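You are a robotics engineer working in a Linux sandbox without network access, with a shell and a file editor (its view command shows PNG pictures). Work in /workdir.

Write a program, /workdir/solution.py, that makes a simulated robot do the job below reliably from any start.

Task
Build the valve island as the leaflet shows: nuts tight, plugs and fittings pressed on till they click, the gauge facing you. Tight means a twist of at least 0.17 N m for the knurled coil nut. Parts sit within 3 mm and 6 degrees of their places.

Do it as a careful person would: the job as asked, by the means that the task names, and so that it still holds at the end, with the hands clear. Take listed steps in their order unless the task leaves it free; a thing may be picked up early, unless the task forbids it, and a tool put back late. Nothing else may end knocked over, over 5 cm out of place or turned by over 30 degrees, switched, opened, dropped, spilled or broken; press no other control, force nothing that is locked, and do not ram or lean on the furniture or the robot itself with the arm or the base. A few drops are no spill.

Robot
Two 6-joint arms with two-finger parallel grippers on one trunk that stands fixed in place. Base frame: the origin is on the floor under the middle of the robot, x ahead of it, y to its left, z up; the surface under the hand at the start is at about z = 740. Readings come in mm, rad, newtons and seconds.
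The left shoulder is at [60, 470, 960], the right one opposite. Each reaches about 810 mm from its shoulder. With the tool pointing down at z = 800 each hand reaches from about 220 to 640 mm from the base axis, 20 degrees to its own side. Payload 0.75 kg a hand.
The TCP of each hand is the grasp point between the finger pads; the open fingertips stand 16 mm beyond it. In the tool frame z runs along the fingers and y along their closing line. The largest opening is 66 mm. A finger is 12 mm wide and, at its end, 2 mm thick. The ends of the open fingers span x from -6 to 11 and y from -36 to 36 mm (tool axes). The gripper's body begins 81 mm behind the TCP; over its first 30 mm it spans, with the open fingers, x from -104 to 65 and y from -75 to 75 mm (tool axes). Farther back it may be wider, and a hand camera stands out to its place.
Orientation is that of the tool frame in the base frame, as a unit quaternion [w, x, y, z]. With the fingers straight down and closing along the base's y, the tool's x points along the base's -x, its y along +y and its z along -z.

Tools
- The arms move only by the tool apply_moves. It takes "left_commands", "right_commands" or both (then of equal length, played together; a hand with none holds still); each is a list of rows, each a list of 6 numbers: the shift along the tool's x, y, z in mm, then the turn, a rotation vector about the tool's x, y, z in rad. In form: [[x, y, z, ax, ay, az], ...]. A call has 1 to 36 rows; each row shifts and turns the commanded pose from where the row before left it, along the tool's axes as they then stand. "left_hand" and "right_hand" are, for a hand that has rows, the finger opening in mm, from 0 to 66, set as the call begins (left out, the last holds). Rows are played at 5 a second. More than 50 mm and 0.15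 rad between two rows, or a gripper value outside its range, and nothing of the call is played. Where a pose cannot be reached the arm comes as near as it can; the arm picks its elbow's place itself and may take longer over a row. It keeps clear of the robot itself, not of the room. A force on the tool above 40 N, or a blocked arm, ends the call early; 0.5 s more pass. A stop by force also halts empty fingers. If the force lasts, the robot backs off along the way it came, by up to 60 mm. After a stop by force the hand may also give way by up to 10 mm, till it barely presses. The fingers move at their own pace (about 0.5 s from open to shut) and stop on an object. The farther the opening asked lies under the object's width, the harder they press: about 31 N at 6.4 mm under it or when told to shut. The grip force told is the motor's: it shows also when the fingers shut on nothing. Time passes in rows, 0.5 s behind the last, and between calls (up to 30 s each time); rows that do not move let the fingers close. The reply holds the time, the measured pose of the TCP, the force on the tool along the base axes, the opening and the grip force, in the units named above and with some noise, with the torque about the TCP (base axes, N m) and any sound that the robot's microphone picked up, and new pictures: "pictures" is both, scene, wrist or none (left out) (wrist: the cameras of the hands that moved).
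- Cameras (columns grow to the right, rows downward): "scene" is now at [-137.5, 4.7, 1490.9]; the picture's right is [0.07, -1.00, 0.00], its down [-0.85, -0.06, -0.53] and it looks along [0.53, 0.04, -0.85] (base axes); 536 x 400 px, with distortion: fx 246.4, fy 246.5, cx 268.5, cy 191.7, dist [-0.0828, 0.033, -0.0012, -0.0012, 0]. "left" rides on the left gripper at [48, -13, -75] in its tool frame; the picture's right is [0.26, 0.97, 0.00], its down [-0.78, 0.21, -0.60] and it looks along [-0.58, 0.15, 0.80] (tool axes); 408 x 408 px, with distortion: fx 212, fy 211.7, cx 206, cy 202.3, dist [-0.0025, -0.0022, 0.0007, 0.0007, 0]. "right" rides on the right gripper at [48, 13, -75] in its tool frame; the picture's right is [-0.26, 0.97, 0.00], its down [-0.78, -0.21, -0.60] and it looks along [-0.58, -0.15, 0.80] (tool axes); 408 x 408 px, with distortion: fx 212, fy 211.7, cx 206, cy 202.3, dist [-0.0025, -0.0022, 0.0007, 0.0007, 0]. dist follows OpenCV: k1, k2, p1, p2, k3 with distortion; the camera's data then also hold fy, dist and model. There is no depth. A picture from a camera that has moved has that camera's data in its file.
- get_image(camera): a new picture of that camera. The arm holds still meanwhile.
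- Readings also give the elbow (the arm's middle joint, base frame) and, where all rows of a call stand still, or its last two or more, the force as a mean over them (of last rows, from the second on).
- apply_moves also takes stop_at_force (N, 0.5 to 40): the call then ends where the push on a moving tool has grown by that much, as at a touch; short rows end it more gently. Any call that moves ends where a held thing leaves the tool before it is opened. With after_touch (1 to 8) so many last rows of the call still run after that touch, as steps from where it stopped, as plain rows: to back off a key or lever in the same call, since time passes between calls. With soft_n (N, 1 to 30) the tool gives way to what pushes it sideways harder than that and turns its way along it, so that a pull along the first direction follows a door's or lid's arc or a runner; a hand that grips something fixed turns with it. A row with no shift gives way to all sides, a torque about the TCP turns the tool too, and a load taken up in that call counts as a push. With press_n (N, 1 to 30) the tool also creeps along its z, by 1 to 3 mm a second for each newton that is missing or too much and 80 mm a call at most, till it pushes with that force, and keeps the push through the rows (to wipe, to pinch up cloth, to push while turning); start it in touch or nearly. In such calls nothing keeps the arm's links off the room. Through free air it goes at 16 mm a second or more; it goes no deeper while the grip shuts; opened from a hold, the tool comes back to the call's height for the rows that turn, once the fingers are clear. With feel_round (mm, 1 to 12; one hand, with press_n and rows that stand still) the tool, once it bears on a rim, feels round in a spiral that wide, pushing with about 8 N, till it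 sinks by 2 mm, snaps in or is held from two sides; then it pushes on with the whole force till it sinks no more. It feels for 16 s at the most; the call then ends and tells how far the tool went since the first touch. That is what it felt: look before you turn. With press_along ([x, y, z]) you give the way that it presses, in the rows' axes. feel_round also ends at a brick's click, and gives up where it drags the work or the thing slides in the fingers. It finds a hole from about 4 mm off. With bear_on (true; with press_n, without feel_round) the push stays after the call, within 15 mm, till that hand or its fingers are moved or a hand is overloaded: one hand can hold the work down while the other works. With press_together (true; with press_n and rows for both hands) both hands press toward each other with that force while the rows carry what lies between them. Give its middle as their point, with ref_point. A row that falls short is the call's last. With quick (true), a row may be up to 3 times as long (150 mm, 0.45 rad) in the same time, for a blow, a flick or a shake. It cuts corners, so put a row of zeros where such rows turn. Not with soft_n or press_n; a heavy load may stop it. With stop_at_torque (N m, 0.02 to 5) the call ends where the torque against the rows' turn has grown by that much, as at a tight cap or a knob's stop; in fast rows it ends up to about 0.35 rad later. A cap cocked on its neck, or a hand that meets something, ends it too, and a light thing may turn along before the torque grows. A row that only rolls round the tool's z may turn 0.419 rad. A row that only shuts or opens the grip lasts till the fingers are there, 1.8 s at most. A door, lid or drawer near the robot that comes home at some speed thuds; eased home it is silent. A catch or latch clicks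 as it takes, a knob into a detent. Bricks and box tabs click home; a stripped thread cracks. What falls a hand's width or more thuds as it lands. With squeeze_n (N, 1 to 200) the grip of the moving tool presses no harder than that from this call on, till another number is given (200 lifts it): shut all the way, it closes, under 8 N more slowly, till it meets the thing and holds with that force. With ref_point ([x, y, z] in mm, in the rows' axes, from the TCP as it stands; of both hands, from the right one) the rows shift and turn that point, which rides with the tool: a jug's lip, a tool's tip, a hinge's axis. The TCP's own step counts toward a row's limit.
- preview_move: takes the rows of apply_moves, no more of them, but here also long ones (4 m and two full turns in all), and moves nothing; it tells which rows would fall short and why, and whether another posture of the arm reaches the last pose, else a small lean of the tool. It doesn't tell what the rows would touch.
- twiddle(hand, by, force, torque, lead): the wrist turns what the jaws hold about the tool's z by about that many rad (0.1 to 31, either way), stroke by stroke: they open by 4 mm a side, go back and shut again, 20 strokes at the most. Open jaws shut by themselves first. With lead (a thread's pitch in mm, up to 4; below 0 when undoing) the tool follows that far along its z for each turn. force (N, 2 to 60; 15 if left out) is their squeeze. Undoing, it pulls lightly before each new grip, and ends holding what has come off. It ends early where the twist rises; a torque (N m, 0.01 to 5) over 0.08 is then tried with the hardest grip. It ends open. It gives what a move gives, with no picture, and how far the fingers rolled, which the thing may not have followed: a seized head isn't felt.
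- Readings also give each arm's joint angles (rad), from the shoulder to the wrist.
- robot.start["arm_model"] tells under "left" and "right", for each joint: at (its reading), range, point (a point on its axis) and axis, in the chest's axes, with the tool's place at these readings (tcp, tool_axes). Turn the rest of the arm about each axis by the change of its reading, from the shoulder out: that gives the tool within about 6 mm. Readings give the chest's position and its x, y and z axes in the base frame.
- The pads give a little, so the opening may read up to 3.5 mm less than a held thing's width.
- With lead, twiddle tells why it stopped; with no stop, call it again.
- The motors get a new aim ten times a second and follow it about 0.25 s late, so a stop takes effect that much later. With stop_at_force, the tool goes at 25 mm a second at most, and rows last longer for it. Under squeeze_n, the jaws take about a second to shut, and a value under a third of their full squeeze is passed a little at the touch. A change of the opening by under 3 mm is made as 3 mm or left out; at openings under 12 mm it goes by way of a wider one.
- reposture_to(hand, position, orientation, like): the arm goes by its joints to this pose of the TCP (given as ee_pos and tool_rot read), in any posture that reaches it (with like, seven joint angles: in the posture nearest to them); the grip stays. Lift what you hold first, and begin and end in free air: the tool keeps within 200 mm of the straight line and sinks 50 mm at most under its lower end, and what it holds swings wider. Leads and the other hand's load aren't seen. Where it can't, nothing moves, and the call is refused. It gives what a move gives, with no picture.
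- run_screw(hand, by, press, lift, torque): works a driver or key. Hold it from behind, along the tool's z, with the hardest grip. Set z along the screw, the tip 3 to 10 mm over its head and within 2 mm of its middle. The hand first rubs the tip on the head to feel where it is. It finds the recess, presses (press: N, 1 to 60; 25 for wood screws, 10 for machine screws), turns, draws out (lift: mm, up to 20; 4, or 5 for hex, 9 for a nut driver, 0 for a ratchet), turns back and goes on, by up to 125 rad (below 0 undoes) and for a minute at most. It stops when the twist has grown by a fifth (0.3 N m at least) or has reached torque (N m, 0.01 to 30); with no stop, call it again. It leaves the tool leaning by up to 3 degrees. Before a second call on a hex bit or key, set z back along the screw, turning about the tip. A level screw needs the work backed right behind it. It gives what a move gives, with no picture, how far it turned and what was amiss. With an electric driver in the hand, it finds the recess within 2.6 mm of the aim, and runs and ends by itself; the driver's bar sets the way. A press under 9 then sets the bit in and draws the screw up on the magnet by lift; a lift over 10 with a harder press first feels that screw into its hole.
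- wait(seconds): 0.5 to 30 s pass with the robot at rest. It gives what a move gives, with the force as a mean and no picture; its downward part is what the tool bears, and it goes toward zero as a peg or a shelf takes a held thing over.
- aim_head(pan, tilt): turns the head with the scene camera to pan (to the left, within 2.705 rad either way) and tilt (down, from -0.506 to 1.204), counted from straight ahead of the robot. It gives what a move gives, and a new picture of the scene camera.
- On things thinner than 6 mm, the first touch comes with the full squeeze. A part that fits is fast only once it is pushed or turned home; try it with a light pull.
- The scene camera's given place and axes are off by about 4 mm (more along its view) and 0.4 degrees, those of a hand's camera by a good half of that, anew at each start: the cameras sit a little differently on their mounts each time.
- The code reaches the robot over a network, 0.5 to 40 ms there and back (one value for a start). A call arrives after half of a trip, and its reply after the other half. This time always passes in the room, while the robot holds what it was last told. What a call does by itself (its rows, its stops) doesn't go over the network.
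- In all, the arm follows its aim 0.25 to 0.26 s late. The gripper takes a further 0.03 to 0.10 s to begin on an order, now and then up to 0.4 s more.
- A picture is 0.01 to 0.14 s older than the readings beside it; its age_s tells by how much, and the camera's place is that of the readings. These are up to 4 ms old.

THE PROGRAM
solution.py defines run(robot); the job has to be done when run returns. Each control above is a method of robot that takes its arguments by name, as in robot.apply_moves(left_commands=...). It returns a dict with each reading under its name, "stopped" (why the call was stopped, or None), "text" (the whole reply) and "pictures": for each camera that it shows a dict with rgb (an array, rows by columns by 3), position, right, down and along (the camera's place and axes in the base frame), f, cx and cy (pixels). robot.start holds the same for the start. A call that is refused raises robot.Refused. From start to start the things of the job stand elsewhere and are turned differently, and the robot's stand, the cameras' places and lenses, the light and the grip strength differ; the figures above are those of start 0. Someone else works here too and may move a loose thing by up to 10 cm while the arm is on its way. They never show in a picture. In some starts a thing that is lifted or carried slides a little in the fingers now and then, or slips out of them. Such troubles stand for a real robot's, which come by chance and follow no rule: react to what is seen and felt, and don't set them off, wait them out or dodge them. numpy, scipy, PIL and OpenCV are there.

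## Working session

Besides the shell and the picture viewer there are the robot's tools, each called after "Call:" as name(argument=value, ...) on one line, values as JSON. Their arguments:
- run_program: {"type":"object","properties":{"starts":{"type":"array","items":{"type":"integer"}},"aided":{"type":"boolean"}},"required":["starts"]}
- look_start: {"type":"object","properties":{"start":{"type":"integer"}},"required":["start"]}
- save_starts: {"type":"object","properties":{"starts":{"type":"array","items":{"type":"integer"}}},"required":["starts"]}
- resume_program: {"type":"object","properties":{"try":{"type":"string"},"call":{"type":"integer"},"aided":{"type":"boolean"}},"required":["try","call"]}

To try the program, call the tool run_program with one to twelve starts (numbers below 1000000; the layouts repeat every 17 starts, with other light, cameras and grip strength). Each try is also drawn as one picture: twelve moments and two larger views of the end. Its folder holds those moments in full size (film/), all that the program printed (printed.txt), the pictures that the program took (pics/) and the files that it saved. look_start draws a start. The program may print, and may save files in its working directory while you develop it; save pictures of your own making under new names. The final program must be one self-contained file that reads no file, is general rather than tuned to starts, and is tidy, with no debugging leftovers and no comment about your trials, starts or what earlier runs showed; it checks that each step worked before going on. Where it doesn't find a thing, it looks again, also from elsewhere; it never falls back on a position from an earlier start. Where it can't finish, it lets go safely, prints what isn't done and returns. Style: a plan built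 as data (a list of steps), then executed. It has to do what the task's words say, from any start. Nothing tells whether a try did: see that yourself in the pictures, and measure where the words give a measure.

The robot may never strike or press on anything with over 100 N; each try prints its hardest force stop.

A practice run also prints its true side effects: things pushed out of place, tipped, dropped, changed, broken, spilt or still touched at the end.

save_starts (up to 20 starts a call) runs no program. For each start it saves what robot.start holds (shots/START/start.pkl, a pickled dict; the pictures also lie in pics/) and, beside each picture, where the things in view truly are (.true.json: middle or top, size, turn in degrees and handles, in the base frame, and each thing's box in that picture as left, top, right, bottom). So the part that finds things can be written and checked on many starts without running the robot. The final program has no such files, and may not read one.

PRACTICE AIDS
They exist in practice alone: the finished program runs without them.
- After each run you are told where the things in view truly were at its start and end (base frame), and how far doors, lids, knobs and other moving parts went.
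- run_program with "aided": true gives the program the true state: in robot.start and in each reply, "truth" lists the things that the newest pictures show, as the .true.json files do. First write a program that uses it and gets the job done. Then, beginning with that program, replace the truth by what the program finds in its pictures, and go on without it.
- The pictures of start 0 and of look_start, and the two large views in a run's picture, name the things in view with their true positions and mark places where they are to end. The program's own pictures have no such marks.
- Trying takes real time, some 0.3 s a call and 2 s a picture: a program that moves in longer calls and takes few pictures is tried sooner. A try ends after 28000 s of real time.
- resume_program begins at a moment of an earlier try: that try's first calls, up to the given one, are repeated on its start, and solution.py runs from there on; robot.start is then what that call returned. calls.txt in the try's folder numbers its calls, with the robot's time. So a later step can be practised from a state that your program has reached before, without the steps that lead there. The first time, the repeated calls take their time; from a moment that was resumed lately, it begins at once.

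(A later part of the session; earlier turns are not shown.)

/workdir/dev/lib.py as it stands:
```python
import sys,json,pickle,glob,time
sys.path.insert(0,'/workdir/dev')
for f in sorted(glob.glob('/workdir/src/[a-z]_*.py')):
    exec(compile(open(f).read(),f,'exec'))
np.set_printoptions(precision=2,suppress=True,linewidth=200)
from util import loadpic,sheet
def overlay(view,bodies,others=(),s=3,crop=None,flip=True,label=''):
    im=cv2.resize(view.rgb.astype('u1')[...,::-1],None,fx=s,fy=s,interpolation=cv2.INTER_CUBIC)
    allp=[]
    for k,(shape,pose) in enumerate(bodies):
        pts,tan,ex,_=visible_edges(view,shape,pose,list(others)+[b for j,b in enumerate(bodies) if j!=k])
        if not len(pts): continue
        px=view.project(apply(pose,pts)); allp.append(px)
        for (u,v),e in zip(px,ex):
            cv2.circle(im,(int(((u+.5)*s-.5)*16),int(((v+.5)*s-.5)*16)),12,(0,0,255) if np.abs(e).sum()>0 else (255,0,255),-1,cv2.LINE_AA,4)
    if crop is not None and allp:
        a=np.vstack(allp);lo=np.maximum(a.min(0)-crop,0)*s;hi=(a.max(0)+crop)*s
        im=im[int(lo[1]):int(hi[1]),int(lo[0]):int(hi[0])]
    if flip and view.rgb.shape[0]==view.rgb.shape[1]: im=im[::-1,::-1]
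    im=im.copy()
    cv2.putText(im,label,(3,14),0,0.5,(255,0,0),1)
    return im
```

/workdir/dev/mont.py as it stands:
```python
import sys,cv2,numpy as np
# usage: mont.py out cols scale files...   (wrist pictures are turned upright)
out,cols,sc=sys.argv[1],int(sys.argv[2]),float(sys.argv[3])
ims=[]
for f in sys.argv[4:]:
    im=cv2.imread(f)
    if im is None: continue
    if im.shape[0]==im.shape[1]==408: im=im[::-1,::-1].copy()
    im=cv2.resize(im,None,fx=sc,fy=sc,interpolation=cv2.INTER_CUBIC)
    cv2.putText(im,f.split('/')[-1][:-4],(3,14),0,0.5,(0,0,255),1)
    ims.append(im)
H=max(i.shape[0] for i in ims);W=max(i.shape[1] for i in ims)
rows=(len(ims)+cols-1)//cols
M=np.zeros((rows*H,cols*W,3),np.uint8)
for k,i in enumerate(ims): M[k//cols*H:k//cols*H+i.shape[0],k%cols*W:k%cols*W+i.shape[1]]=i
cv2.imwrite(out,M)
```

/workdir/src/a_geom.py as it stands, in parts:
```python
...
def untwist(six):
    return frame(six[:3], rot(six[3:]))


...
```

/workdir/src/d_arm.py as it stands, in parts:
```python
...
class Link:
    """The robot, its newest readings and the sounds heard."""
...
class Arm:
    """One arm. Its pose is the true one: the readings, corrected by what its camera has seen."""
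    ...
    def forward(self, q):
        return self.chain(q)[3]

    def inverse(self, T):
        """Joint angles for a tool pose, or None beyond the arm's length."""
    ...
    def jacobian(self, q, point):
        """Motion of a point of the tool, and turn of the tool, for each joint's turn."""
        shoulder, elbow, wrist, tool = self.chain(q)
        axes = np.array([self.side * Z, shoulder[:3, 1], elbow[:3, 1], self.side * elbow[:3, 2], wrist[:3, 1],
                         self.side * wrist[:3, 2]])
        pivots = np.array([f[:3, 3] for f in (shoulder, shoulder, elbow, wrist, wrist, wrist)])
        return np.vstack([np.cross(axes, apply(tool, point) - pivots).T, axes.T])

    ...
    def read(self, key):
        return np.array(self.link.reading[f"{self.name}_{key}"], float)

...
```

```bash
cd /workdir; ls runs/006_start0/pics | head -80; cat runs/009_start0/calls.txt | head -20; python - <<'E'
import pickle
L=pickle.load(open('runs/009_start0/log.pkl','rb'))
print(L[3][2]['text'])
print(L[3][2].keys())
E
```

```text
000_left.json
000_left.png
000_right.json
000_right.png
000_scene.json
000_scene.png
004_right.json
004_right.png
005_right.json
005_right.png
006_right.json
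006_right.png
008_right.json
008_right.png
009_right.json
009_right.png
010_right.json
010_right.png
012_right.json
012_right.png
013_right.json
013_right.png
014_right.json
014_right.png
015_right.json
015_right.png
017_right.json
017_right.png
018_right.json
018_right.png
019_right.json
019_right.png
020_right.json
020_right.png
023_right.json
023_right.png
025_right.json
025_right.png
027_right.json
027_right.png
030_right.json
030_right.png
034_left.json
034_left.png
035_left.json
035_left.png
037_left.json
037_left.png
038_left.json
038_left.png
039_left.json
039_left.png
041_left.json
041_left.png
042_left.json
042_left.png
045_left.json
045_left.png
046_left.json
046_left.png
047_left.json
047_left.png
049_left.json
049_left.png
050_left.json
050_left.png
051_left.json
051_left.png
052_left.json
052_left.png
1 2.6 s apply_moves
2 10.3 s apply_moves
3 12.2 s apply_moves
4 12.9 s apply_moves
5 13.6 s apply_moves
6 14.3 s apply_moves
7 15.0 s apply_moves
8 15.7 s apply_moves
9 16.4 s apply_moves
10 17.2 s apply_moves
11 17.9 s apply_moves
12 18.6 s apply_moves
13 19.3 s apply_moves
14 20.0 s apply_moves
15 20.7 s apply_moves
16 21.4 s apply_moves
17 22.1 s apply_moves
18 22.8 s apply_moves
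19 23.6 s apply_moves
20 24.3 s apply_moves
t: 12.9
left_ee_pos: [398.6, 301.6, 1002.7]
left_tool_rot: [0.003, 0.004, 1.0, -0.006]
left_ft_force: [4.4, -3.5, -0.1]
left_mean force: [4.47, -3.34, 0.54]
left_moment: [0.03, 0.04, 0.06]
left_gripper_width: 65.9
left_gripper_force: 0.0
left_joint angles: [0.457, 0.07, 0.0, 1.677, 0.009, 1.384, 0.449]
left_elbow: [131.9, 434.1, 1255.0]
right_ee_pos: [552.9, -0.4, 889.7]
right_tool_rot: [0.003, 0.912, 0.004, 0.409]
right_ft_force: [-7.4, -11.0, 0.7]
right_mean force: [-7.88, -10.78, 1.01]
right_moment: [0.01, -0.04, -0.09]
right_gripper_width: 65.9
right_gripper_force: 0.1
right_joint angles: [0.939, 1.011, 0.0, 0.714, -0.799, 1.004, -1.909]
right_elbow: [229.0, -239.2, 1069.1]
right joints allow a turn about the tool's z of: [4.887, -1.047]
chest position: [-0.1, 0.0, 960.1]
chest axes: [[1.0, 0.0, 0.0], [0.0, 1.0, 0.0], [0.0, 0.0, 1.0]]
head pan, tilt: [0.066, 1.011]
dict_keys(['stopped', 'text', 't', 'left_ee_pos', 'left_tool_rot', 'left_ft_force', 'left_mean force', 'left_moment', 'left_gripper_width', 'left_gripper_force', 'left_joint angles', 'left_elbow', 'right_ee_pos', 'right_tool_rot', 'right_ft_force', 'right_mean force', 'right_moment', 'right_gripper_width', 'right_gripper_force', 'right_joint angles', 'right_elbow', "right joints allow a turn about the tool's z of", 'chest position', 'chest axes', 'head pan, tilt'])
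```

View /workdir/runs/009_start0/film.png

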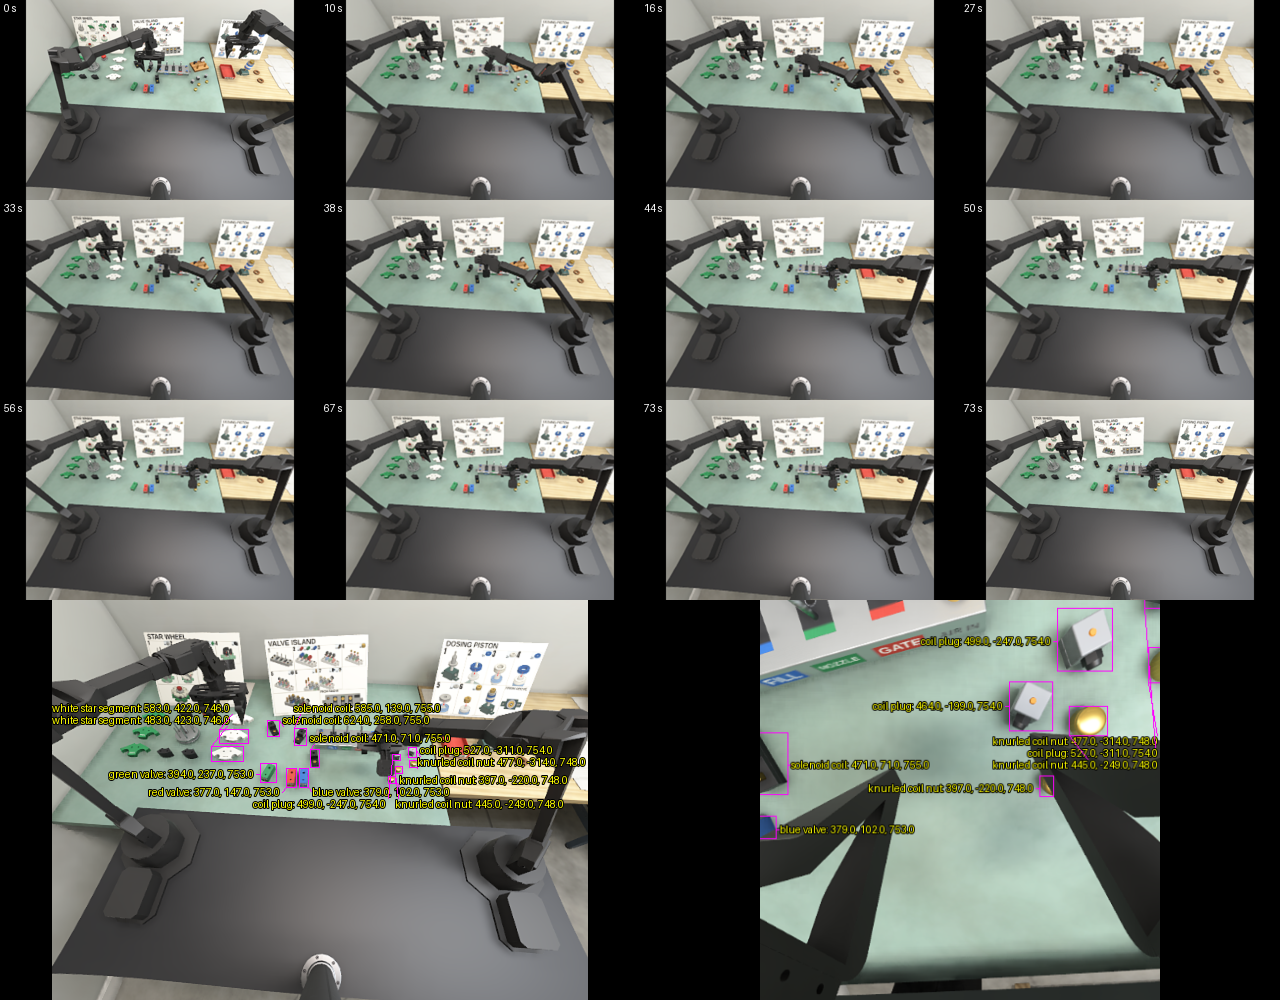

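```bash
cd /workdir; python dev/mont.py tmp/m1.png 3 1.4 runs/006_start0/pics/004_right.png runs/006_start0/pics/010_right.png runs/006_start0/pics/018_right.png runs/006_start0/pics/025_right.png runs/006_start0/pics/035_left.png runs/006_start0/pics/046_left.png; ls runs/00[2-5]*/pics | head -100
```

```text
runs/002_start1/pics:
000_left.json
000_left.png
000_right.json
000_right.png
000_scene.json
000_scene.png

runs/003_start0/pics:
000_left.json
000_left.png
000_right.json
000_right.png
000_scene.json
000_scene.png
003_scene.json
003_scene.png
004_right.json
004_right.png
005_right.json
005_right.png
006_right.json
006_right.png
007_right.json
007_right.png
008_right.json
008_right.png
010_right.json
010_right.png
011_right.json
011_right.png
012_right.json
012_right.png
013_right.json
013_right.png
014_right.json
014_right.png
015_right.json
015_right.png
017_right.json
017_right.png
018_right.json
018_right.png
020_left.json
020_left.png
022_left.json
022_left.png
023_left.json
023_left.png

runs/004_start0/pics:
000_left.json
000_left.png
000_right.json
000_right.png
000_scene.json
000_scene.png
003_left.json
003_left.png
004_left.json
004_left.png
006_left.json
006_left.png
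007_left.json
007_left.png
008_left.json
008_left.png
009_left.json
009_left.png
010_left.json
010_left.png
012_left.json
012_left.png
013_left.json
013_left.png
014_left.json
014_left.png
018_right.json
018_right.png
019_right.json
019_right.png
020_right.json
020_right.png
022_right.json
022_right.png
023_right.json
023_right.png
024_right.json
024_right.png
025_right.json
025_right.png
026_right.json
026_right.png
028_right.json
028_right.png

runs/005_start0/pics:
000_left.json
000_left.png
000_right.json
```

View /workdir/tmp/m1.png

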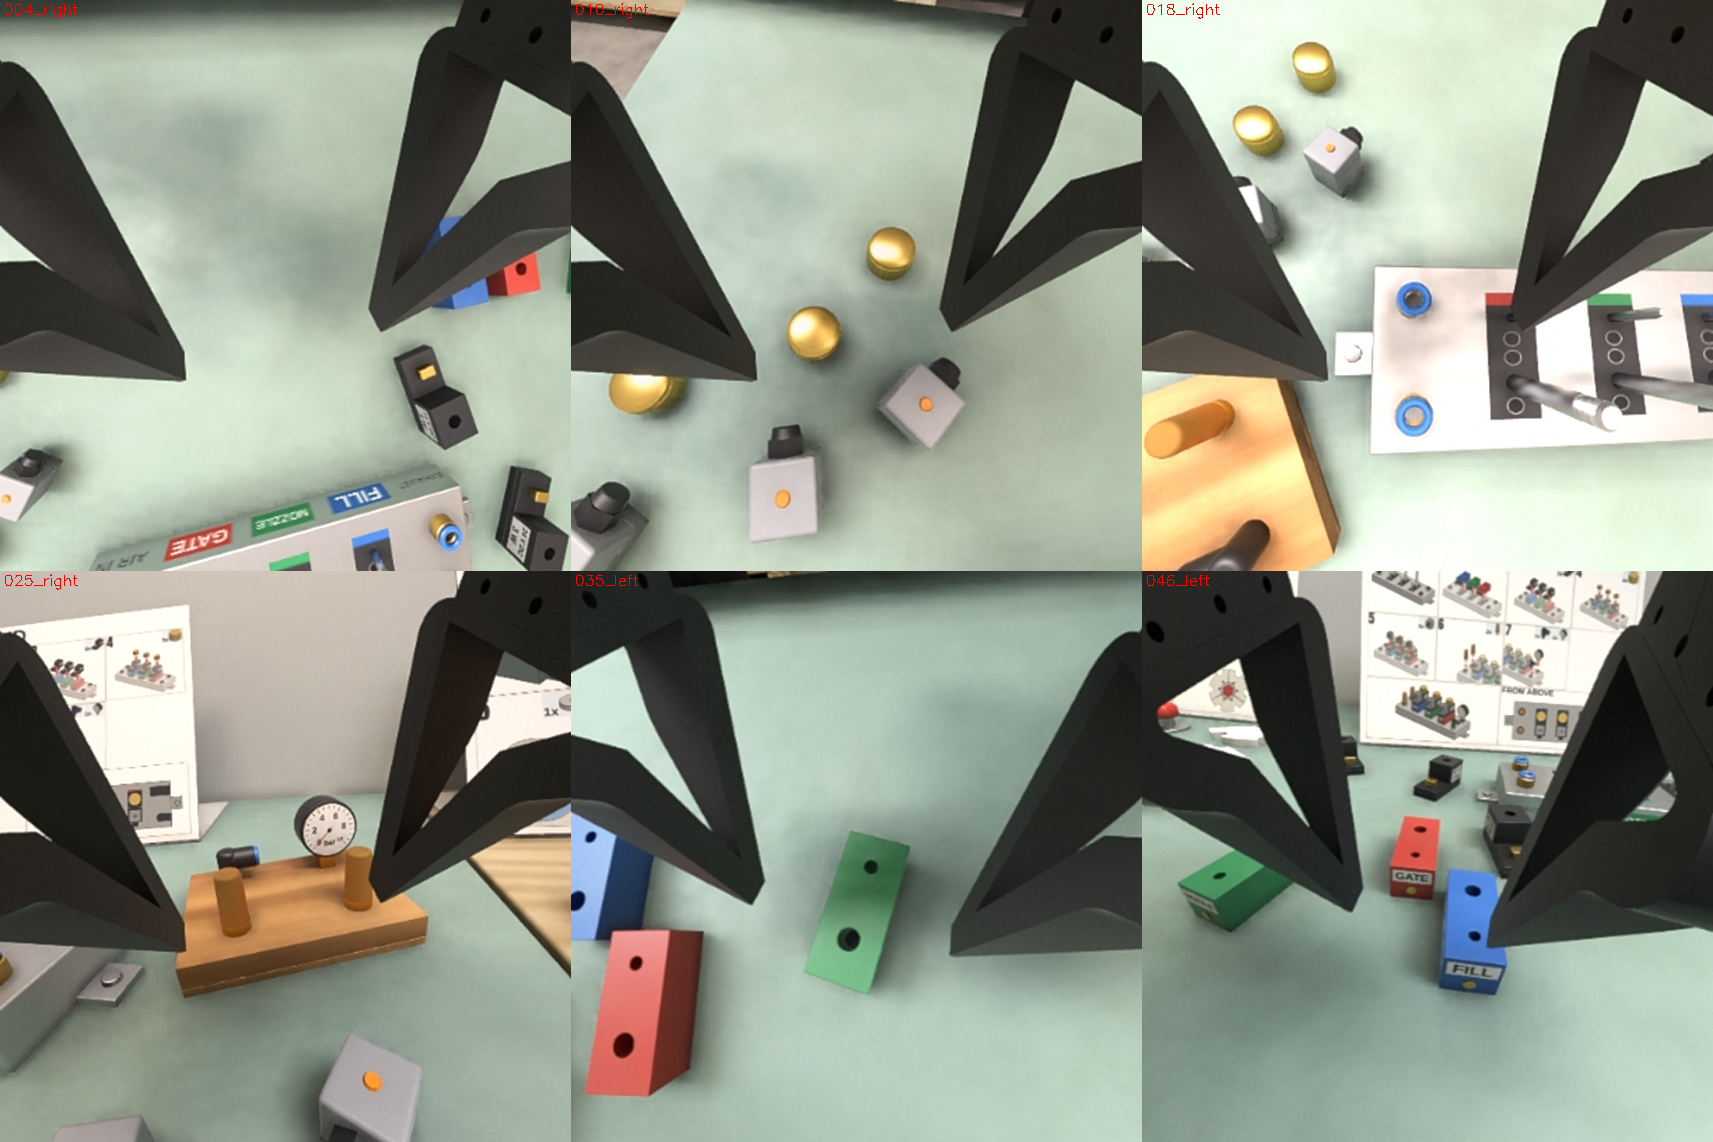

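```bash
cd /workdir; cat dev/x1.py; head -c 5000 runs/008_start0/printed.txt; echo; cat runs/009_start0/printed.txt | head -50
```

```text
import pickle,time
np.set_printoptions(precision=2,suppress=True,linewidth=200)
DOWN=frame(rotation=np.diag([-1.,1,-1]))
def hand(p,yaw,lean,roll=0): return frame(p)@turn(Z,yaw)@turn(Y,-lean)@DOWN@turn(Z,roll)
M=shift(577,-52.7,767.6)
LOG=[]
_call=Link.call
def call(self,tool,**k):
    r=_call(self,tool,**k);LOG.append((tool,k,{a:b for a,b in r.items() if a!='pictures'}));return r
Link.call=call
def jgo(arm,T):
    q0,q1=arm.joints,arm.solve(T);n=int(np.abs(q1-q0).max()/.08)+4
    arm.forget_local_error()
    return arm.follow([q0+(q1-q0)*(1-np.cos(np.pi*k/n))/2 for k in range(1,n+1)])
def register(arm,view,others=(),first=False):
    others=[arm.fingers(),*others];S=SHAPES['manifold']
    pivot=frame(apply(view.pose,(0,0,130)))
    starts=[M]
    if first: starts=sweep(view,S,[pivot@turn(Z,a)@inv(pivot)@M for a in (-6,-3,0,3,6)],grid(24,24,2),others)
    s=max((fit(view,S,p,(10,10,10,4,4,4) if first else (3,3,3,1.5,1.5,1.5),others,(8,6,4,3,2,2) if first else (4,3,2,2),pivot,M) for p in starts),key=lambda f:f.count)
    q=arm.joints;rel=inv(view.pose)@s.pose
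    print('  reg',round(s.share,2),s.count,twist(inv(pivot)@s.pose@inv(M)@pivot)*[1,1,1,57,57,57],np.sqrt(np.diag(np.linalg.inv(s.information+1e-9*np.eye(6))))*[1,1,1,57,57,57])
    if s.share>.5:
        arm.forget_local_error()
        arm.learn(lambda e:twist(inv(pivot)@arm.true_pose(q,e)@arm.mount(e)@rel@inv(M)@pivot),s.information/4)
        view.pose=arm.pose@arm.mount()
    return s
def miss(arm,T): return np.r_[arm.pose[:3,3]-T[:3,3],np.degrees(rotvec(arm.pose[:3,:3]@T[:3,:3].T))]
def run(robot):
    link=Link(robot);L,R=Arm(link,'left'),Arm(link,'right')
    try:
        for a in (L,R): print(a.calibrate_mount(a.view(robot.start['pictures'][a.name])),a.errors[12:18])
        jgo(L,hand((400,300,1000),0,0))
        for i,(p,yaw,lean,roll) in enumerate([((520,-80,900),0,35,180),((480,-100,830),30,35,0),((560,-110,880),0,20,180),((550,0,870),0,48,180)]):
            T=hand(p,yaw,lean,roll);jgo(R,T);print('go',miss(R,T));register(R,R.view(),first=i<2);print(np.degrees(R.errors[:9]),R.errors[9:12])
        rng=np.random.default_rng(0)
        for base in (hand((550,0,870),0,48,180),hand((560,-107,880),0,22,180)):
          jgo(R,base)
          for k in range(6):
            T=frame(rng.normal(0,[1,1,1]))@base@untwist(np.r_[0,0,0,rng.normal(0,.005,3)])
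            n=len(LOG);print('target',k,miss(R,T))
            _play=R.play
            def play(c,**o):
                q0=R.joints;c0=R.command;r=_play(c,**o);print('   dc',((R.command-c0)*1000).round(1),'dq',((R.joints-q0)*1000).round(1),'lag',((R.joints-R.command)*1000).round(1),miss(R,T));return r
            R.play=play
            ok=R.settle(T);del R.play
            print(ok,len(LOG)-n)
          register(R,R.view())
          for z in (10,20):
            T=shift(z=-z)@base;R.follow(R.line(T,3));print('down',miss(R,T));R.settle(T);print('  ',miss(R,T))
        # stop semantics
        T=hand((400,-60,790),0,30,180);jgo(R,hand((400,-60,900),0,30,180));R.follow(R.line(T));R.settle(T);R.grip(0)
        print('lag',(R.joints-R.command)*1000)
        s=R.follow(R.line(shift(z=-60)@T,3),stop_at_force=5);print(s,R.pose[:3,3],LOG[-1][2]['text'][:200],R.read('ft_force'))
        for k in range(2): R.play([R.command]);print('still',R.pose[:3,3],R.read('ft_force'))
        R.follow(R.line(T,4));print('up',miss(R,T));R.settle(T);print('lag',(R.joints-R.command)*1000)
        print(link.call('preview_move',right_commands=[[0,0,0,0,0,0]])['text'])
        T2=shift(z=-25)@T;R.follow(R.line(T2,3));R.settle(T2);print('near',R.pose[:3,3],R.read('ft_force'))
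        for k in range(14):
            R.play([R.solve(shift(z=-4)@R.true_pose(R.command))]);print('push',R.true_pose(R.command)[:3,3],R.pose[:3,3],R.read('ft_force'),R.read('moment'))
        R.follow(R.line(T,4));print('up',miss(R,T))
    finally: pickle.dump(LOG,open('log.pkl','wb'))
still c [0. 0. 0. 0. 0. 0.] q [ -7.8   8.4 -12.3   0.1  12.   -5.2] [552.9  -0.4 889.7] 12.9
still c [0. 0. 0. 0. 0. 0.] q [ -7.8   8.8 -12.7   0.   11.8  -5.2] [552.9  -0.3 889.6] 13.6
still c [0. 0. 0. 0. 0. 0.] q [ -7.7   8.9 -12.9   0.   11.6  -5.2] [552.9  -0.2 889.6] 14.3
wait [ -6.8   9.9 -14.4  -0.   11.7  -7.2] [552.6   0.4 889.5]
big c [ 0.  0. 40.  0.  0.  0.] q [ -6.7  12.7  17.9  -4.2  11.6 -11.2] [549.4  -4.8 875.9] 20.6
still c [ 0.  0. 40.  0.  0.  0.] q [ -6.4  12.7  22.6  -6.   10.3 -11.2] [548.9  -5.2 874.4] 21.3
still c [ 0.  0. 40.  0.  0.  0.] q [ -6.3  12.6  23.3  -6.1  10.  -11.2] [548.8  -5.2 874.2] 22.0
+2 c [ 0.  0. 42.  0.  0.  0.] q [-6.  12.8 30.7 -8.9  6.3 -7.2] [548.3  -5.7 871.8] 22.8
still c [ 0.  0. 42.  0.  0.  0.] q [-6.  12.9 30.7 -8.9  6.2 -7.2] [548.3  -5.7 871.7] 23.5
+2 c [ 0.  0. 44.  0.  0.  0.] q [-6.  13.  30.5 -8.9  6.  -7.2] [548.3  -5.6 871.7] 24.2
still c [ 0.  0. 44.  0.  0.  0.] q [-5.8 13.  30.7 -8.9  6.2 -7.2] [548.2  -5.6 871.6] 24.9
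+2 c [ 0.  0. 46.  0.  0.  0.] q [-5.8 13.1 30.1 -7.  12.5 -7.2] [547.8  -6.6 871.3] 25.7
still c [ 0.  0. 46.  0.  0.  0.] q [-5.7 13.6 29.4 -5.9 12.5 -7.2] [547.7  -6.4 871.1] 26.5
-4 c [ 0.  0. 42.  0.  0.  0.] q [ -5.6  15.   17.8  -0.   18.2 -16.2] [548.   -5.4 873.6] 27.2
-4 c [ 0.  0. 38.  0.  0.  0.] q [ -6.   15.   18.3  -0.    9.8 -16.2] [548.5  -4.1 873.8] 27.9
-4 c [ 0.  0. 34.  0.  0.  0.] q [ -6.   15.1  18.3   0.    9.7 -16.2] [548.5  -4.1 873.7] 28.6
-4 c [ 0.  0. 30.  0.  0.  0.] q [ -6.   15.   17.9  -0.1  11.3 -12.2] [548.5  -4.3 873.9] 29.3
-4 c [ 0.  0. 26.  0.  0.  0.] q [ -5.5  14.8   6.    0.8  16.6 -14.2] [549.3  -3.2 878.2] 30.0
-4 c [ 0.  0. 22.  0.  0.  0.] q [ -5.6  14.8   6.   -0.2  14.6 -14.2] [549.5  -2.9 878.4] 30.7
-4 c [ 0.  0. 18.  0.  0.  0.] q [ -5.6  15.3   4.7  -0.   10.1 -14.2] [549.8  -1.9 878.7] 31.4
-4 c [ 0.  0. 14.  0.  0.  0.] q [ -5.9  15.7  -2.8   2.9  14.4 -14.2] [550.3  -1.6 880.7] 32.1
-4 c [ 0.  0. 10.  0.  0.  0.] q [-5.5 15.3 -2.5 -7.   4.8 -7.2] [551.5  -0.1 882.5] 32.9
-4 c [0. 0. 6. 0. 0. 0.] q [-5.6 15.2 -2.  -6.9  6.6 -7.2] [551.4  -0.6 882.3] 33.6
-4 c [0. 0. 2. 0. 0. 0.] q [ -5.2  15.8 -15.3  -7.2  14.2  -7.2] [552.4   0.1 886.7] 34.3
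-4 c [ 0.  0. -2.  0.  0.  0.] q [ -4.7  16.1 -23.4  -5.9  19.1  -9.2] [552.6   0.6 889.2] 35.0
still c [ 0.  0. -2.  0.  0.  0.] q [ -5.1  15.9 -23.6  -4.   19.   -9.2] [552.6   0.6 889.2] 35.7
big c [ 0.  0. -2.  0. 40.  0.] q [ -4.6  16.4 -23.2  -5.8  46.1  -9.2] [551.3  -4.5 887.7] 36.4
still c [ 0.  0. -2.  0. 40.  0.] q [ -4.5  16.6 -23.6  -5.8  47.5  -9.2] [551.2  -4.6 887.6] 37.1
still c [ 0.  0. -2.  0. 40.  0.] q [ -4.3  16.8 -23.5  -5.8  47.4  -9.2] [551.1  -4.5 887.5] 37.8
+2 c [ 0.  0. -2.  0. 42.  0.] q [ -4.6  16.3 -16.1  -5.8  46.2  -7.2] [550.5  -5.5 885.1] 38.6
still c [ 0.  0. -2.  0. 42.  0.] q [ -4.4  16.3 -16.   -5.7  46.4  -7.2] [550.4  -5.5 885. ] 39.3
+2 c [ 0.  0. -2.  0. 44.  0.] q [ -4.7  16.4 -16.6  -1.9  52.7  -7.2] [549.9  -6.5 884.4] 40.0
still c [ 0.  0. -2.  0. 44.  0.] q [ -4.6  16.5 -16.7  -1.9  52.4  -7.2] [549.9  -6.4 884.4] 40.7
+2 c [ 0.  0. -2.  0. 46.  0.] q [ -4.6  16.5 -16.7  -1.9  52.4  -7.2] [549.9  -6.4 884.4] 41.4
still c [ 0.  0. -2.  0. 46.  0.] q [ -4.5  16.9 -17.4  -1.8  52.6  -7.2] [549.9  -6.3 884.4] 42.1
-4 c [ 0.  0. -2.  0. 42.  0.] q [ -4.3  17.  -17.5  -1.8  54.4  -9.2] [549.7  -6.5 884.3] 42.8
-4 c [ 0.  0. -2.  0. 38.  0.] q [ -3.9  18.2 -29.7   0.4  55.7 -14.2] [550.4  -4.8 887.8] 43.5
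-4 c [ 0.  0. -2.  0. 34.  0.] q [ -4.   18.1 -26.9  -3.9  51.3 -14.2] [550.9  -4.6 887.5] 44.2
-4 c [ 0.  0. -2.  0. 30.  0.] q [ -4.   18.5 -24.6  -3.8  40.5 -12.2] [551.1  -2.9 886.8] 45.0
-4 c [ 0.  0. -2.  0. 26.  0.] q [ -4.1  18.4 -24.   -3.7  39.2 -12.2] [551.1  -2.8 886.7] 45.7
-4 c [ 0.  0. -2.  0. 22.  0.] q [ -3.9  20.  -27.2  -3.9  32.2 -11.2] [551.7  -1.  887.2] 46.4
-4 c [ 0.  0. -2.  0. 18.  0.] q [ -3.8  20.3 -27.3  -4.2  32.  -11.2] [551.7  -0.9 887.1] 47.1
-4 c [ 0.  0. -2.  0. 14.  0.] q [ -3.9  21.6 -36.   -4.2  37.8 -11.2] [552.3  -0.9 889.3] 47.8
-4 c [ 0.  0. -2.  0. 10.  0.] q [ -4.   23.4 -34.    2.8  23.3 -12.2] [552.    1.8 887.1] 48.5
-4 c [ 0.  0. -2.  0.  6.  0.] q [ -3.5  22.5 -27.3   0.8  16.4 -14.2] [551.6   2.3 885.7] 49.2
-4 c [ 0.  0. -2.  0.  2.  0.] q [ -3.5  22.6 -26.7  -0.1  17.  -14.2] [551.6   2.  885.5] 50.0
-4 c [ 0.  0. -2.  0. -2.  0.] q [ -3.2  22.7 -37.    1.1  17.8 -18.2] [552.3   3.5 889.2] 50.7
still c [ 0.  0. -2.  0. -2.  0.] q [ -3.6  22.8 -32.3   0.8  11.3 -18.2] [552.4   3.9 887.7] 51.4
big c [ 0. 40. -2.  0. -2.  0.] q [ -3.4  56.7 -32.1   0.9  14.  -18.2] [550.5   1.2 864.7] 52.1
still c [ 0. 40. -2.  0. -2.  0.] q [ -3.8  57.9 -31.9   0.8  12.7 -18.2] [550.6   1.1 863.9] 52.8
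still c [ 0. 40. -2.  0. -2.  0.] q [ -3.5  58.1 -31.9  -0.1  12.5 -18.2] [550.6   1.2 863.9] 53.5
+2 c [ 0. 42. -2.  0. -2.  0.] q [ -3.5  58.8 -33.    0.1  13.1 -18.2] [550.6   1.2 863.8] 54.2
still c [ 0. 42. -2.  0. -2.  0.] q [ -3.5  58.9 -33.    0.1  13.
1e-3mm [ 0.1  0.5 -1.3  0.2  0.5  0. ] [552.9  -0.4 889.7]
1e-3mm [ 0.2  0.9 -1.7  0.1  0.4  0. ] [552.9  -0.3 889.6]
1e-3mm [ 0.3  1.  -1.8  0.1  0.2  0. ] [552.9  -0.2 889.6]
1e-3mm [ 0.5  1.  -1.8  0.1  0.2  0. ] [552.8  -0.1 889.6]
1e-3mm [ 0.5  1.1 -1.9  0.1 -0.1  0. ] [552.8  -0.  889.6]
1e-3mm [ 0.5  1.3 -2.1 -0.3 -0.1 -2. ] [552.9   0.  889.6]
1e-3mm [ 0.7  1.8 -3.2 -0.   0.5 -2. ] [552.8   0.1 889.6]
1e-3mm [ 0.8  1.9 -3.4 -0.   0.3 -2. ] [552.8   0.2 889.6]
.1mm [ 0.9  2.1 -3.5 -0.   0.  -2. ] [552.8   0.3 889.5]
.1mm [ 0.9  2.2 -3.6 -0.  -0.2 -2. ] [552.8   0.4 889.5]
.1mm [ 1.1  2.5 -4.  -0.2  0.3 -2. ] [552.7   0.4 889.5]
.1mm [ 1.2  2.7 -4.2 -0.2  0.1 -2. ] [552.7   0.5 889.4]
.1mm [ 1.1  2.8 -4.5 -0.3 -0.3 -2. ] [552.8   0.6 889.5]
.1mm [ 1.3  2.8 -4.5 -0.2 -0.3 -2. ] [552.7   0.7 889.5]
.1mm [ 1.3  3.5 -5.6 -0.   0.3 -2. ] [552.7   0.7 889.4]
.1mm [ 1.4  3.6 -5.7 -0.   0.1 -2. ] [552.7   0.8 889.4]
1mm [  1.8   6.4 -10.6   1.    1.8  -6. ] [552.7   1.2 889.2]
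1mm [  2.    6.4 -10.6   1.    1.8  -6. ] [552.6   1.3 889.2]
1mm [  2.    6.6 -10.7   1.    1.6  -6. ] [552.6   1.4 889.1]
1mm [  2.    6.6 -10.7   1.    1.6  -6. ] [552.6   1.4 889.1]
1mm [  2.1   7.3 -12.    1.2   2.   -6. ] [552.6   1.5 889.1]
1mm [  2.2   7.2 -12.4   1.2   0.5  -6. ] [552.7   1.9 889.4]
1mm [  2.3   8.  -13.8   1.1   3.2  -6. ] [552.7   1.6 889.3]
1mm [  2.4   7.5 -13.    1.    0.3  -6. ] [552.7   2.1 889.4]
1e-4rad [  2.3   7.8 -12.9   1.1   0.1  -6. ] [552.7   2.1 889.2]
1e-4rad [  2.5   7.9 -12.8   1.1   0.3  -6. ] [552.6   2.1 889.1]
1e-4rad [  2.6   7.9 -12.6   1.    0.5  -6. ] [552.5   2.1 889. ]
1e-4rad [  2.8   8.4 -12.5   1.1   0.3  -6. ] [552.4   2.2 888.6]
1e-4rad [  2.8   8.6 -12.5   1.1   0.3  -6. ] [552.4   2.2 888.5]
1e-4rad [  2.9   8.6 -12.3   1.2   0.4  -6. ] [552.3   2.2 888.4]
1e-4rad [  2.9   8.7 -12.3   1.2   0.4  -6. ] [552.3   2.2 888.3]
1e-4rad [  3.1   8.8 -12.1   1.2   0.5  -6. ] [552.2   2.2 888.2]
2e-3rad [  3.    8.4 -11.    1.   -0.2  -6. ] [552.2   2.2 888.1]
2e-3rad [  2.8   8.4 -11.    1.   -0.2  -6. ] [552.3   2.1 888.1]
2e-3rad [  2.8   8.5 -11.    1.   -0.3  -6. ] [552.3   2.1 888. ]
2e-3rad [  2.8   8.6 -11.    1.   -0.3  -6. ] [552.3   2.1 887.9]
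2e-3rad [  2.9   8.7 -10.8   1.1  -0.2  -7. ] [552.2   2.1 887.8]
2e-3rad [  2.9   8.8 -10.8   1.1  -0.2  -7. ] [552.2   2.1 887.7]
2e-3rad [  2.9   8.9 -10.8   1.1  -0.3  -7. ] [552.2   2.1 887.6]
2e-3rad [  3.    8.8 -10.6   1.1  -0.1  -7. ] [552.1   2.1 887.6]
1e-3mm [-0.1 -0.1  0.1 -0.   0.1  0. ] [ 431.3 -151.5  851.1]
1e-3mm [-0.4 -0.5  0.5  0.2  0.1  0. ] [ 431.3 -151.6  851.2]
1e-3mm [-0.2 -0.6  0.6  0.3  0.2  0. ] [ 431.2 -151.6  851.2]
1e-3mm [-0.3 -0.7  0.7  0.3  0.3  0. ] [ 431.2 -151.7  851.2]
1e-3mm [-0.5 -1.3  1.5  0.1 -0.2  0. ] [ 431.2 -151.8  851.3]
1e-3mm [-0.6 -1.4  1.7  0.1 -0.1  0. ] [ 431.2 -151.9  851.3]
1e-3mm [-0.6 -1.6  1.7  0.1 -0.1  0. ] [ 431.2 -151.9  851.4]
1e-3mm [-1.  -2.1  1.8 -0.   0.2  0. ] [ 431.3 -152.1  851.6]
.1mm [-1.1 -2.4  2.3  0.   0.   0. ] [ 431.3 -152.2  851.6]
.1mm [-1.1 -2.7  2.3  0.   0.1  0. ] [ 431.3 -152.2  851.7]
```

```bash
cd /workdir; cat > tmp/t.py <<'E'
exec(open('dev/lib.py').read())
L=pickle.load(open('runs/008_start0/log.pkl','rb'))
st=pickle.load(open('shots/0/start.pkl','rb'))
class Rb: start=st
link=Link(Rb);R=Arm(link,'right')
C=R.forward(R.joints)
out=[]
for i,(tool,k,r) in enumerate(L):
    if tool=='apply_moves' and 'right_commands' in k:
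        for row in k['right_commands']: C=C@untwist(np.array(row))
    if 'right_ee_pos' not in r: continue
    link.reading=r
    q=R.joints;c=R.inverse(C)
    F=np.array(r.get('right_mean force',r['right_ft_force']));Mo=np.array(r['right_moment'])
    J=R.jacobian(q,np.zeros(3))
    tau=J.T@np.r_[F/1000,Mo]
    print(i,'lag',((q-c)*1000).round(1),'tau',tau.round(2),'mean' if 'right_mean force' in r else '')
E
python tmp/t.py | head -90
```

```text
0 lag [ 0.1 -0.4  0.2  2.1  0.4 -0. ] tau [-0.03  0.22  0.48 -0.02  0.18  0.08] 
1 lag [-2.7  6.6 -7.3  1.2 14.5 -1. ] tau [-1.24  0.42  2.37  0.39  2.46  0.14] 
2 lag [ -8.    7.9 -11.   -0.1  11.4  -5.2] tau [-1.85  0.54  2.14  0.13  2.41  0.04] 
3 lag [ -7.8   8.4 -12.3   0.1  12.   -5.2] tau [-1.7   0.23  1.97  0.12  2.37  0.07] mean
4 lag [ -7.8   8.8 -12.7   0.   11.8  -5.2] tau [-1.67  0.1   1.85  0.11  2.33  0.07] mean
5 lag [ -7.7   8.9 -12.9   0.   11.6  -5.2] tau [-1.82  0.26  1.86  0.07  2.27  0.06] mean
6 lag [ -6.8   9.9 -14.4  -0.   11.7  -7.2] tau [-1.52  0.14  1.55  0.08  1.93  0.07] mean
7 lag [ -6.7  12.7 -22.1  -4.2  11.6 -11.2] tau [ 0.65 -1.72 -1.55 -0.29 -0.84 -0.07] 
8 lag [ -6.4  12.7 -17.4  -6.   10.3 -11.2] tau [ 0.22 -1.34 -1.42 -0.31 -0.81 -0.03] mean
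9 lag [ -6.3  12.6 -16.7  -6.1  10.  -11.2] tau [ 0.49 -1.31 -1.43 -0.28 -0.88 -0.03] mean
10 lag [ -6.   12.8 -11.3  -8.9   6.3  -7.2] tau [ 0.34 -0.98 -1.22 -0.25 -0.79 -0.03] 
11 lag [ -6.   12.9 -11.3  -8.9   6.2  -7.2] tau [-0.64 -0.46  0.17 -0.07  0.51  0.01] mean
12 lag [ -6.   13.  -13.5  -8.9   6.   -7.2] tau [-0.36 -0.8  -0.24 -0.14  0.25 -0.02] 
13 lag [ -5.8  13.  -13.3  -8.9   6.2  -7.2] tau [-0.3  -0.68 -0.04 -0.08  0.39 -0.03] mean
14 lag [ -5.8  13.1 -15.9  -7.   12.5  -7.2] tau [-1.22 -0.15  1.01 -0.06  1.37  0.02] 
15 lag [ -5.7  13.6 -16.6  -5.9  12.5  -7.2] tau [-0.61 -0.29  0.55 -0.02  0.93  0.06] mean
16 lag [ -5.6  15.  -24.2  -0.   18.2 -16.2] tau [-2.44  0.73  2.53  0.13  2.68  0.05] 
17 lag [ -6.   15.  -19.7  -0.    9.8 -16.2] tau [-0.51 -0.62 -0.24 -0.2   0.19 -0.06] 
18 lag [ -6.   15.1 -15.7   0.    9.7 -16.2] tau [-0.54 -0.73  0.09 -0.08  0.55 -0.02] 
19 lag [ -6.   15.  -12.1  -0.1  11.3 -12.2] tau [-1.05 -0.71  0.62 -0.11  1.26 -0.03] 
20 lag [ -5.5  14.8 -20.    0.8  16.6 -14.2] tau [-1.94  0.48  2.12  0.1   2.34  0.04] 
21 lag [ -5.6  14.8 -16.   -0.2  14.6 -14.2] tau [-0.59 -0.65  0.34  0.03  0.86  0.08] 
22 lag [ -5.6  15.3 -13.3  -0.   10.1 -14.2] tau [-1.14  0.1   0.77 -0.1   0.96 -0.03] 
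23 lag [ -5.9  15.7 -16.8   2.9  14.4 -14.2] tau [-2.43  0.09  1.76 -0.07  2.21  0.05] 
24 lag [ -5.5  15.3 -12.5  -7.    4.8  -7.2] tau [ 0.76 -0.99 -1.55 -0.26 -1.26 -0.07] 
25 lag [-5.6 15.2 -8.  -6.9  6.6 -7.2] tau [-0.84  0.72  1.43  0.19  1.27  0.01] 
26 lag [ -5.2  15.8 -17.3  -7.2  14.2  -7.2] tau [-1.    0.83  2.39  0.36  2.35  0.01] 
27 lag [ -4.7  16.1 -21.4  -5.9  19.1  -9.2] tau [-2.7   1.04  2.74  0.17  2.87  0.06] 
28 lag [ -5.1  15.9 -21.6  -4.   19.   -9.2] tau [-2.18  0.78  2.46  0.17  2.65  0.07] mean
29 lag [ -4.6  16.4 -21.2  -5.8   6.1  -9.2] tau [-1.41  0.    0.47 -0.16  0.65 -0.02] 
30 lag [ -4.5  16.6 -21.6  -5.8   7.5  -9.2] tau [-0.59 -0.58  0.04 -0.22  0.42 -0.07] mean
31 lag [ -4.3  16.8 -21.5  -5.8   7.4  -9.2] tau [-0.55 -0.52  0.05 -0.16  0.39 -0.03] mean
32 lag [ -4.6  16.3 -14.1  -5.8   4.2  -7.2] tau [ 0.83 -0.56 -1.27 -0.15 -1.22 -0.05] 
33 lag [ -4.4  16.3 -14.   -5.7   4.4  -7.2] tau [ 0.68 -1.24 -1.7  -0.33 -1.32 -0.04] mean
34 lag [ -4.7  16.4 -14.6  -1.9   8.7  -7.2] tau [-0.91  0.53  1.17  0.11  1.13  0.04] 
35 lag [ -4.6  16.5 -14.7  -1.9   8.4  -7.2] tau [-0.92  0.78  1.34  0.17  1.18  0.05] mean
36 lag [ -4.6  16.5 -14.7  -1.9   6.4  -7.2] tau [-0.91  0.53  1.13  0.06  1.09  0.01] 
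37 lag [ -4.5  16.9 -15.4  -1.8   6.6  -7.2] tau [-0.68  0.66  1.18  0.12  1.06  0.02] mean
38 lag [ -4.3  17.  -15.5  -1.8  12.4  -9.2] tau [-1.3   0.91  2.05  0.24  1.97  0.01] 
39 lag [ -3.9  18.2 -27.7   0.4  17.7 -14.2] tau [-0.12 -0.44  0.11  0.    0.46  0.03] 
40 lag [ -4.   18.1 -24.9  -3.9  17.3 -14.2] tau [-0.71 -0.    1.05  0.1   1.29 -0.  ] 
41 lag [ -4.   18.5 -22.6  -3.8  10.5 -12.2] tau [ 0.86 -1.35 -1.62 -0.28 -1.16 -0.06] 
42 lag [ -4.1  18.4 -22.   -3.7  13.2 -12.2] tau [-0.2  -0.34 -0.03 -0.09  0.17 -0.06] 
43 lag [ -3.9  20.  -25.2  -3.9  10.2 -11.2] tau [ 0.59 -0.88 -1.38 -0.2  -1.16 -0.02] 
44 lag [ -3.8  20.3 -25.3  -4.2  14.  -11.2] tau [-0.59 -0.49 -0.1  -0.16  0.21 -0.04] 
45 lag [ -3.9  21.6 -34.   -4.2  23.8 -11.2] tau [-2.03  0.33  2.18  0.09  2.58  0.04] 
46 lag [ -4.   23.4 -32.    2.8  13.3 -12.2] tau [ 0.35 -1.26 -1.69 -0.37 -1.21  0.04] 
47 lag [ -3.5  22.5 -25.3   0.8  10.4 -14.2] tau [ 0.51 -0.83 -1.52 -0.22 -1.28  0.02] 
48 lag [ -3.5  22.6 -24.7  -0.1  15.  -14.2] tau [-1.29  0.8   1.42  0.1   1.32  0.03] 
49 lag [ -3.2  22.7 -35.    1.1  19.8 -18.2] tau [-0.24 -0.66 -0.73 -0.25 -0.4  -0.03] 
50 lag [ -3.6  22.8 -30.3   0.8  13.3 -18.2] tau [ 1.04 -0.93 -1.47 -0.23 -1.24 -0.08] mean
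51 lag [ -3.4  16.7 -30.1   0.9  16.  -18.2] tau [-1.62  0.05  1.21 -0.05  1.59 -0.05] 
52 lag [ -3.8  17.9 -29.9   0.8  14.7 -18.2] tau [-1.55 -0.63  0.93 -0.09  1.66 -0.02] mean
53 lag [ -3.5  18.1 -29.9  -0.1  14.5 -18.2] tau [-1.28 -0.59  0.95 -0.05  1.62 -0.03] mean
54 lag [ -3.5  16.8 -31.    0.1  15.1 -18.2] tau [-0.7  -0.32  0.73 -0.04  1.09 -0.03] 
55 lag [ -3.5  16.9 -31.    0.1  15.1 -18.2] tau [-1.07 -0.34  0.65 -0.15  1.07 -0.03] mean
56 lag [ -3.5  15.5 -31.6  -0.1  15.3 -16.2] tau [-0.32 -0.69  0.27 -0.12  0.77 -0.08] 
57 lag [ -3.5  15.7 -31.5  -0.1  15.2 -16.2] tau [-0.65 -0.92  0.12 -0.27  0.78 -0.07] mean
58 lag [ -3.4  14.3 -27.6  -0.2  12.6 -11.2] tau [-0.06 -1.14 -1.21 -0.36 -0.73 -0.08] 
59 lag [ -3.3  14.4 -27.4  -0.2  12.8 -11.2] tau [ 0.11 -1.14 -0.61 -0.21 -0.04 -0.07] mean
60 lag [ -3.3  18.4 -26.9  -0.1  13.3 -11.2] tau [-0.63 -0.17  0.29 -0.11  0.47 -0.02] 
61 lag [ -3.3  22.4 -27.1   0.9  20.1 -12.2] tau [-1.54 -0.04  1.37  0.02  1.79  0.1 ] 
62 lag [ -3.2  25.8 -28.2   3.1  15.5 -14.2] tau [ 0.92 -0.05 -0.68  0.03 -0.83  0.02] 
63 lag [ -3.3  29.6 -28.3   5.   17.5 -18.2] tau [-0.27  0.65  0.16  0.06 -0.2  -0.01] 
64 lag [ -3.2  33.7 -31.6  -2.   22.2 -12.2] tau [-1.16  1.5   1.76  0.25  1.29  0.06] 
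65 lag [ -3.1  37.9 -26.9  -4.1  13.6  -9.2] tau [ 1.64  0.02 -2.14 -0.12 -2.67 -0.05] 
66 lag [ -3.2  41.4 -22.2  -6.2  13.7  -7.2] tau [ 1.14  1.46 -0.3   0.24 -1.37  0.04] 
67 lag [ -3.3  44.8 -22.4  -1.9  18.7 -11.2] tau [-0.33  3.03  1.46  0.44 -0.07  0.06] 
68 lag [ -3.3  42.8 -22.9  -2.1  14.7 -11.2] tau [ 0.92  1.57 -0.5   0.22 -1.59  0.07] 
69 lag [ -2.9  44.7 -23.2  -2.1  18.4 -12.2] tau [ 0.35  1.7   0.12  0.25 -0.91  0.08] 
70 lag [ -2.5  38.6 -21.2  -1.8  12.6 -12.2] tau [ 2.53  0.88 -1.75  0.19 -2.82  0.01] 
71 lag [ -2.7  42.5 -25.   -2.   18.7 -14.2] tau [ 1.23  1.11 -0.84  0.15 -1.78 -0.  ] 
72 lag [ -3.   37.6 -16.7  -5.8   8.6  -9.2] tau [ 1.63  0.49 -1.77 -0.03 -2.54 -0.06] mean
73 lag [  0.1  36.9 -16.1  -7.2  11.5  -7.2] tau [ 1.26  0.57 -0.99  0.04 -1.58  0.  ] 
74 lag [  0.9  36.5 -16.   -7.   11.1  -7.2] tau [ 0.86  1.24 -0.31  0.17 -1.19  0.01] mean
75 lag [  0.9  36.1 -16.1  -7.1  11.3  -7.2] tau [ 0.33  1.61  0.59  0.33 -0.34  0.03] mean
76 lag [ -1.   35.6 -16.1  -7.1  14.6  -7.2] tau [-0.35  2.25  1.57  0.47  0.48  0.05] 
77 lag [ -0.9  35.8 -17.4  -6.9  15.2  -7.2] tau [-0.32  1.97  1.44  0.41  0.52  0.05] mean
78 lag [ -2.9  35.4 -19.5  -7.   15.4  -7.2] tau [-0.87  1.84  1.57  0.33  0.79  0.06] 
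79 lag [ -3.   35.1 -19.8  -7.1  15.2  -7.2] tau [-0.76  1.9   1.67  0.36  0.87  0.05] mean
80 lag [ -4.8  35.9 -28.8  -6.   20.7  -7.2] tau [-0.84  1.7   1.92  0.39  1.34  0.09] 
81 lag [ -4.7  35.5 -29.   -6.   20.7  -7.2] tau [-1.    1.71  1.82  0.28  1.25  0.03] mean
82 lag [ -0.9  35.2 -24.9  -6.1  15.   -7.2] tau [ 2.11 -0.58 -2.38 -0.13 -2.63  0.02] 
83 lag [  3.3  34.6 -19.7  -5.9   9.5  -7.2] tau [ 1.85 -0.05 -2.12  0.01 -2.61  0.04] 
84 lag [  6.4  34.5 -19.4  -2.   14.9  -7.2] tau [0.69 1.36 0.81 0.32 0.02 0.  ] 
85 lag [  3.5  34.4 -19.6  -0.   11.7 -11.2] tau [ 1.89  0.12 -1.39  0.05 -1.86  0.02] 
86 lag [  6.6  34.7 -22.5  -1.8  18.5 -11.2] tau [ 0.1   1.44  0.53  0.37 -0.27  0.11] 
87 lag [  4.9  34.1 -22.5  -2.   14.9 -11.2] tau [ 1.48  0.35 -0.92  0.3  -1.37  0.16] 
88 lag [  5.1  33.9 -22.6  -2.   14.9 -11.2] tau [ 0.44  0.33 -0.48  0.05 -0.79 -0.01] 
89 lag [  4.1  34.1 -21.3  -3.9   8.1 -11.2] tau [ 2.08 -0.32 -2.12 -0.07 -2.49 -0.05] Exception ignored on flushing sys.stdout:
BrokenPipeError: [Errno 32] Broken pipe
```

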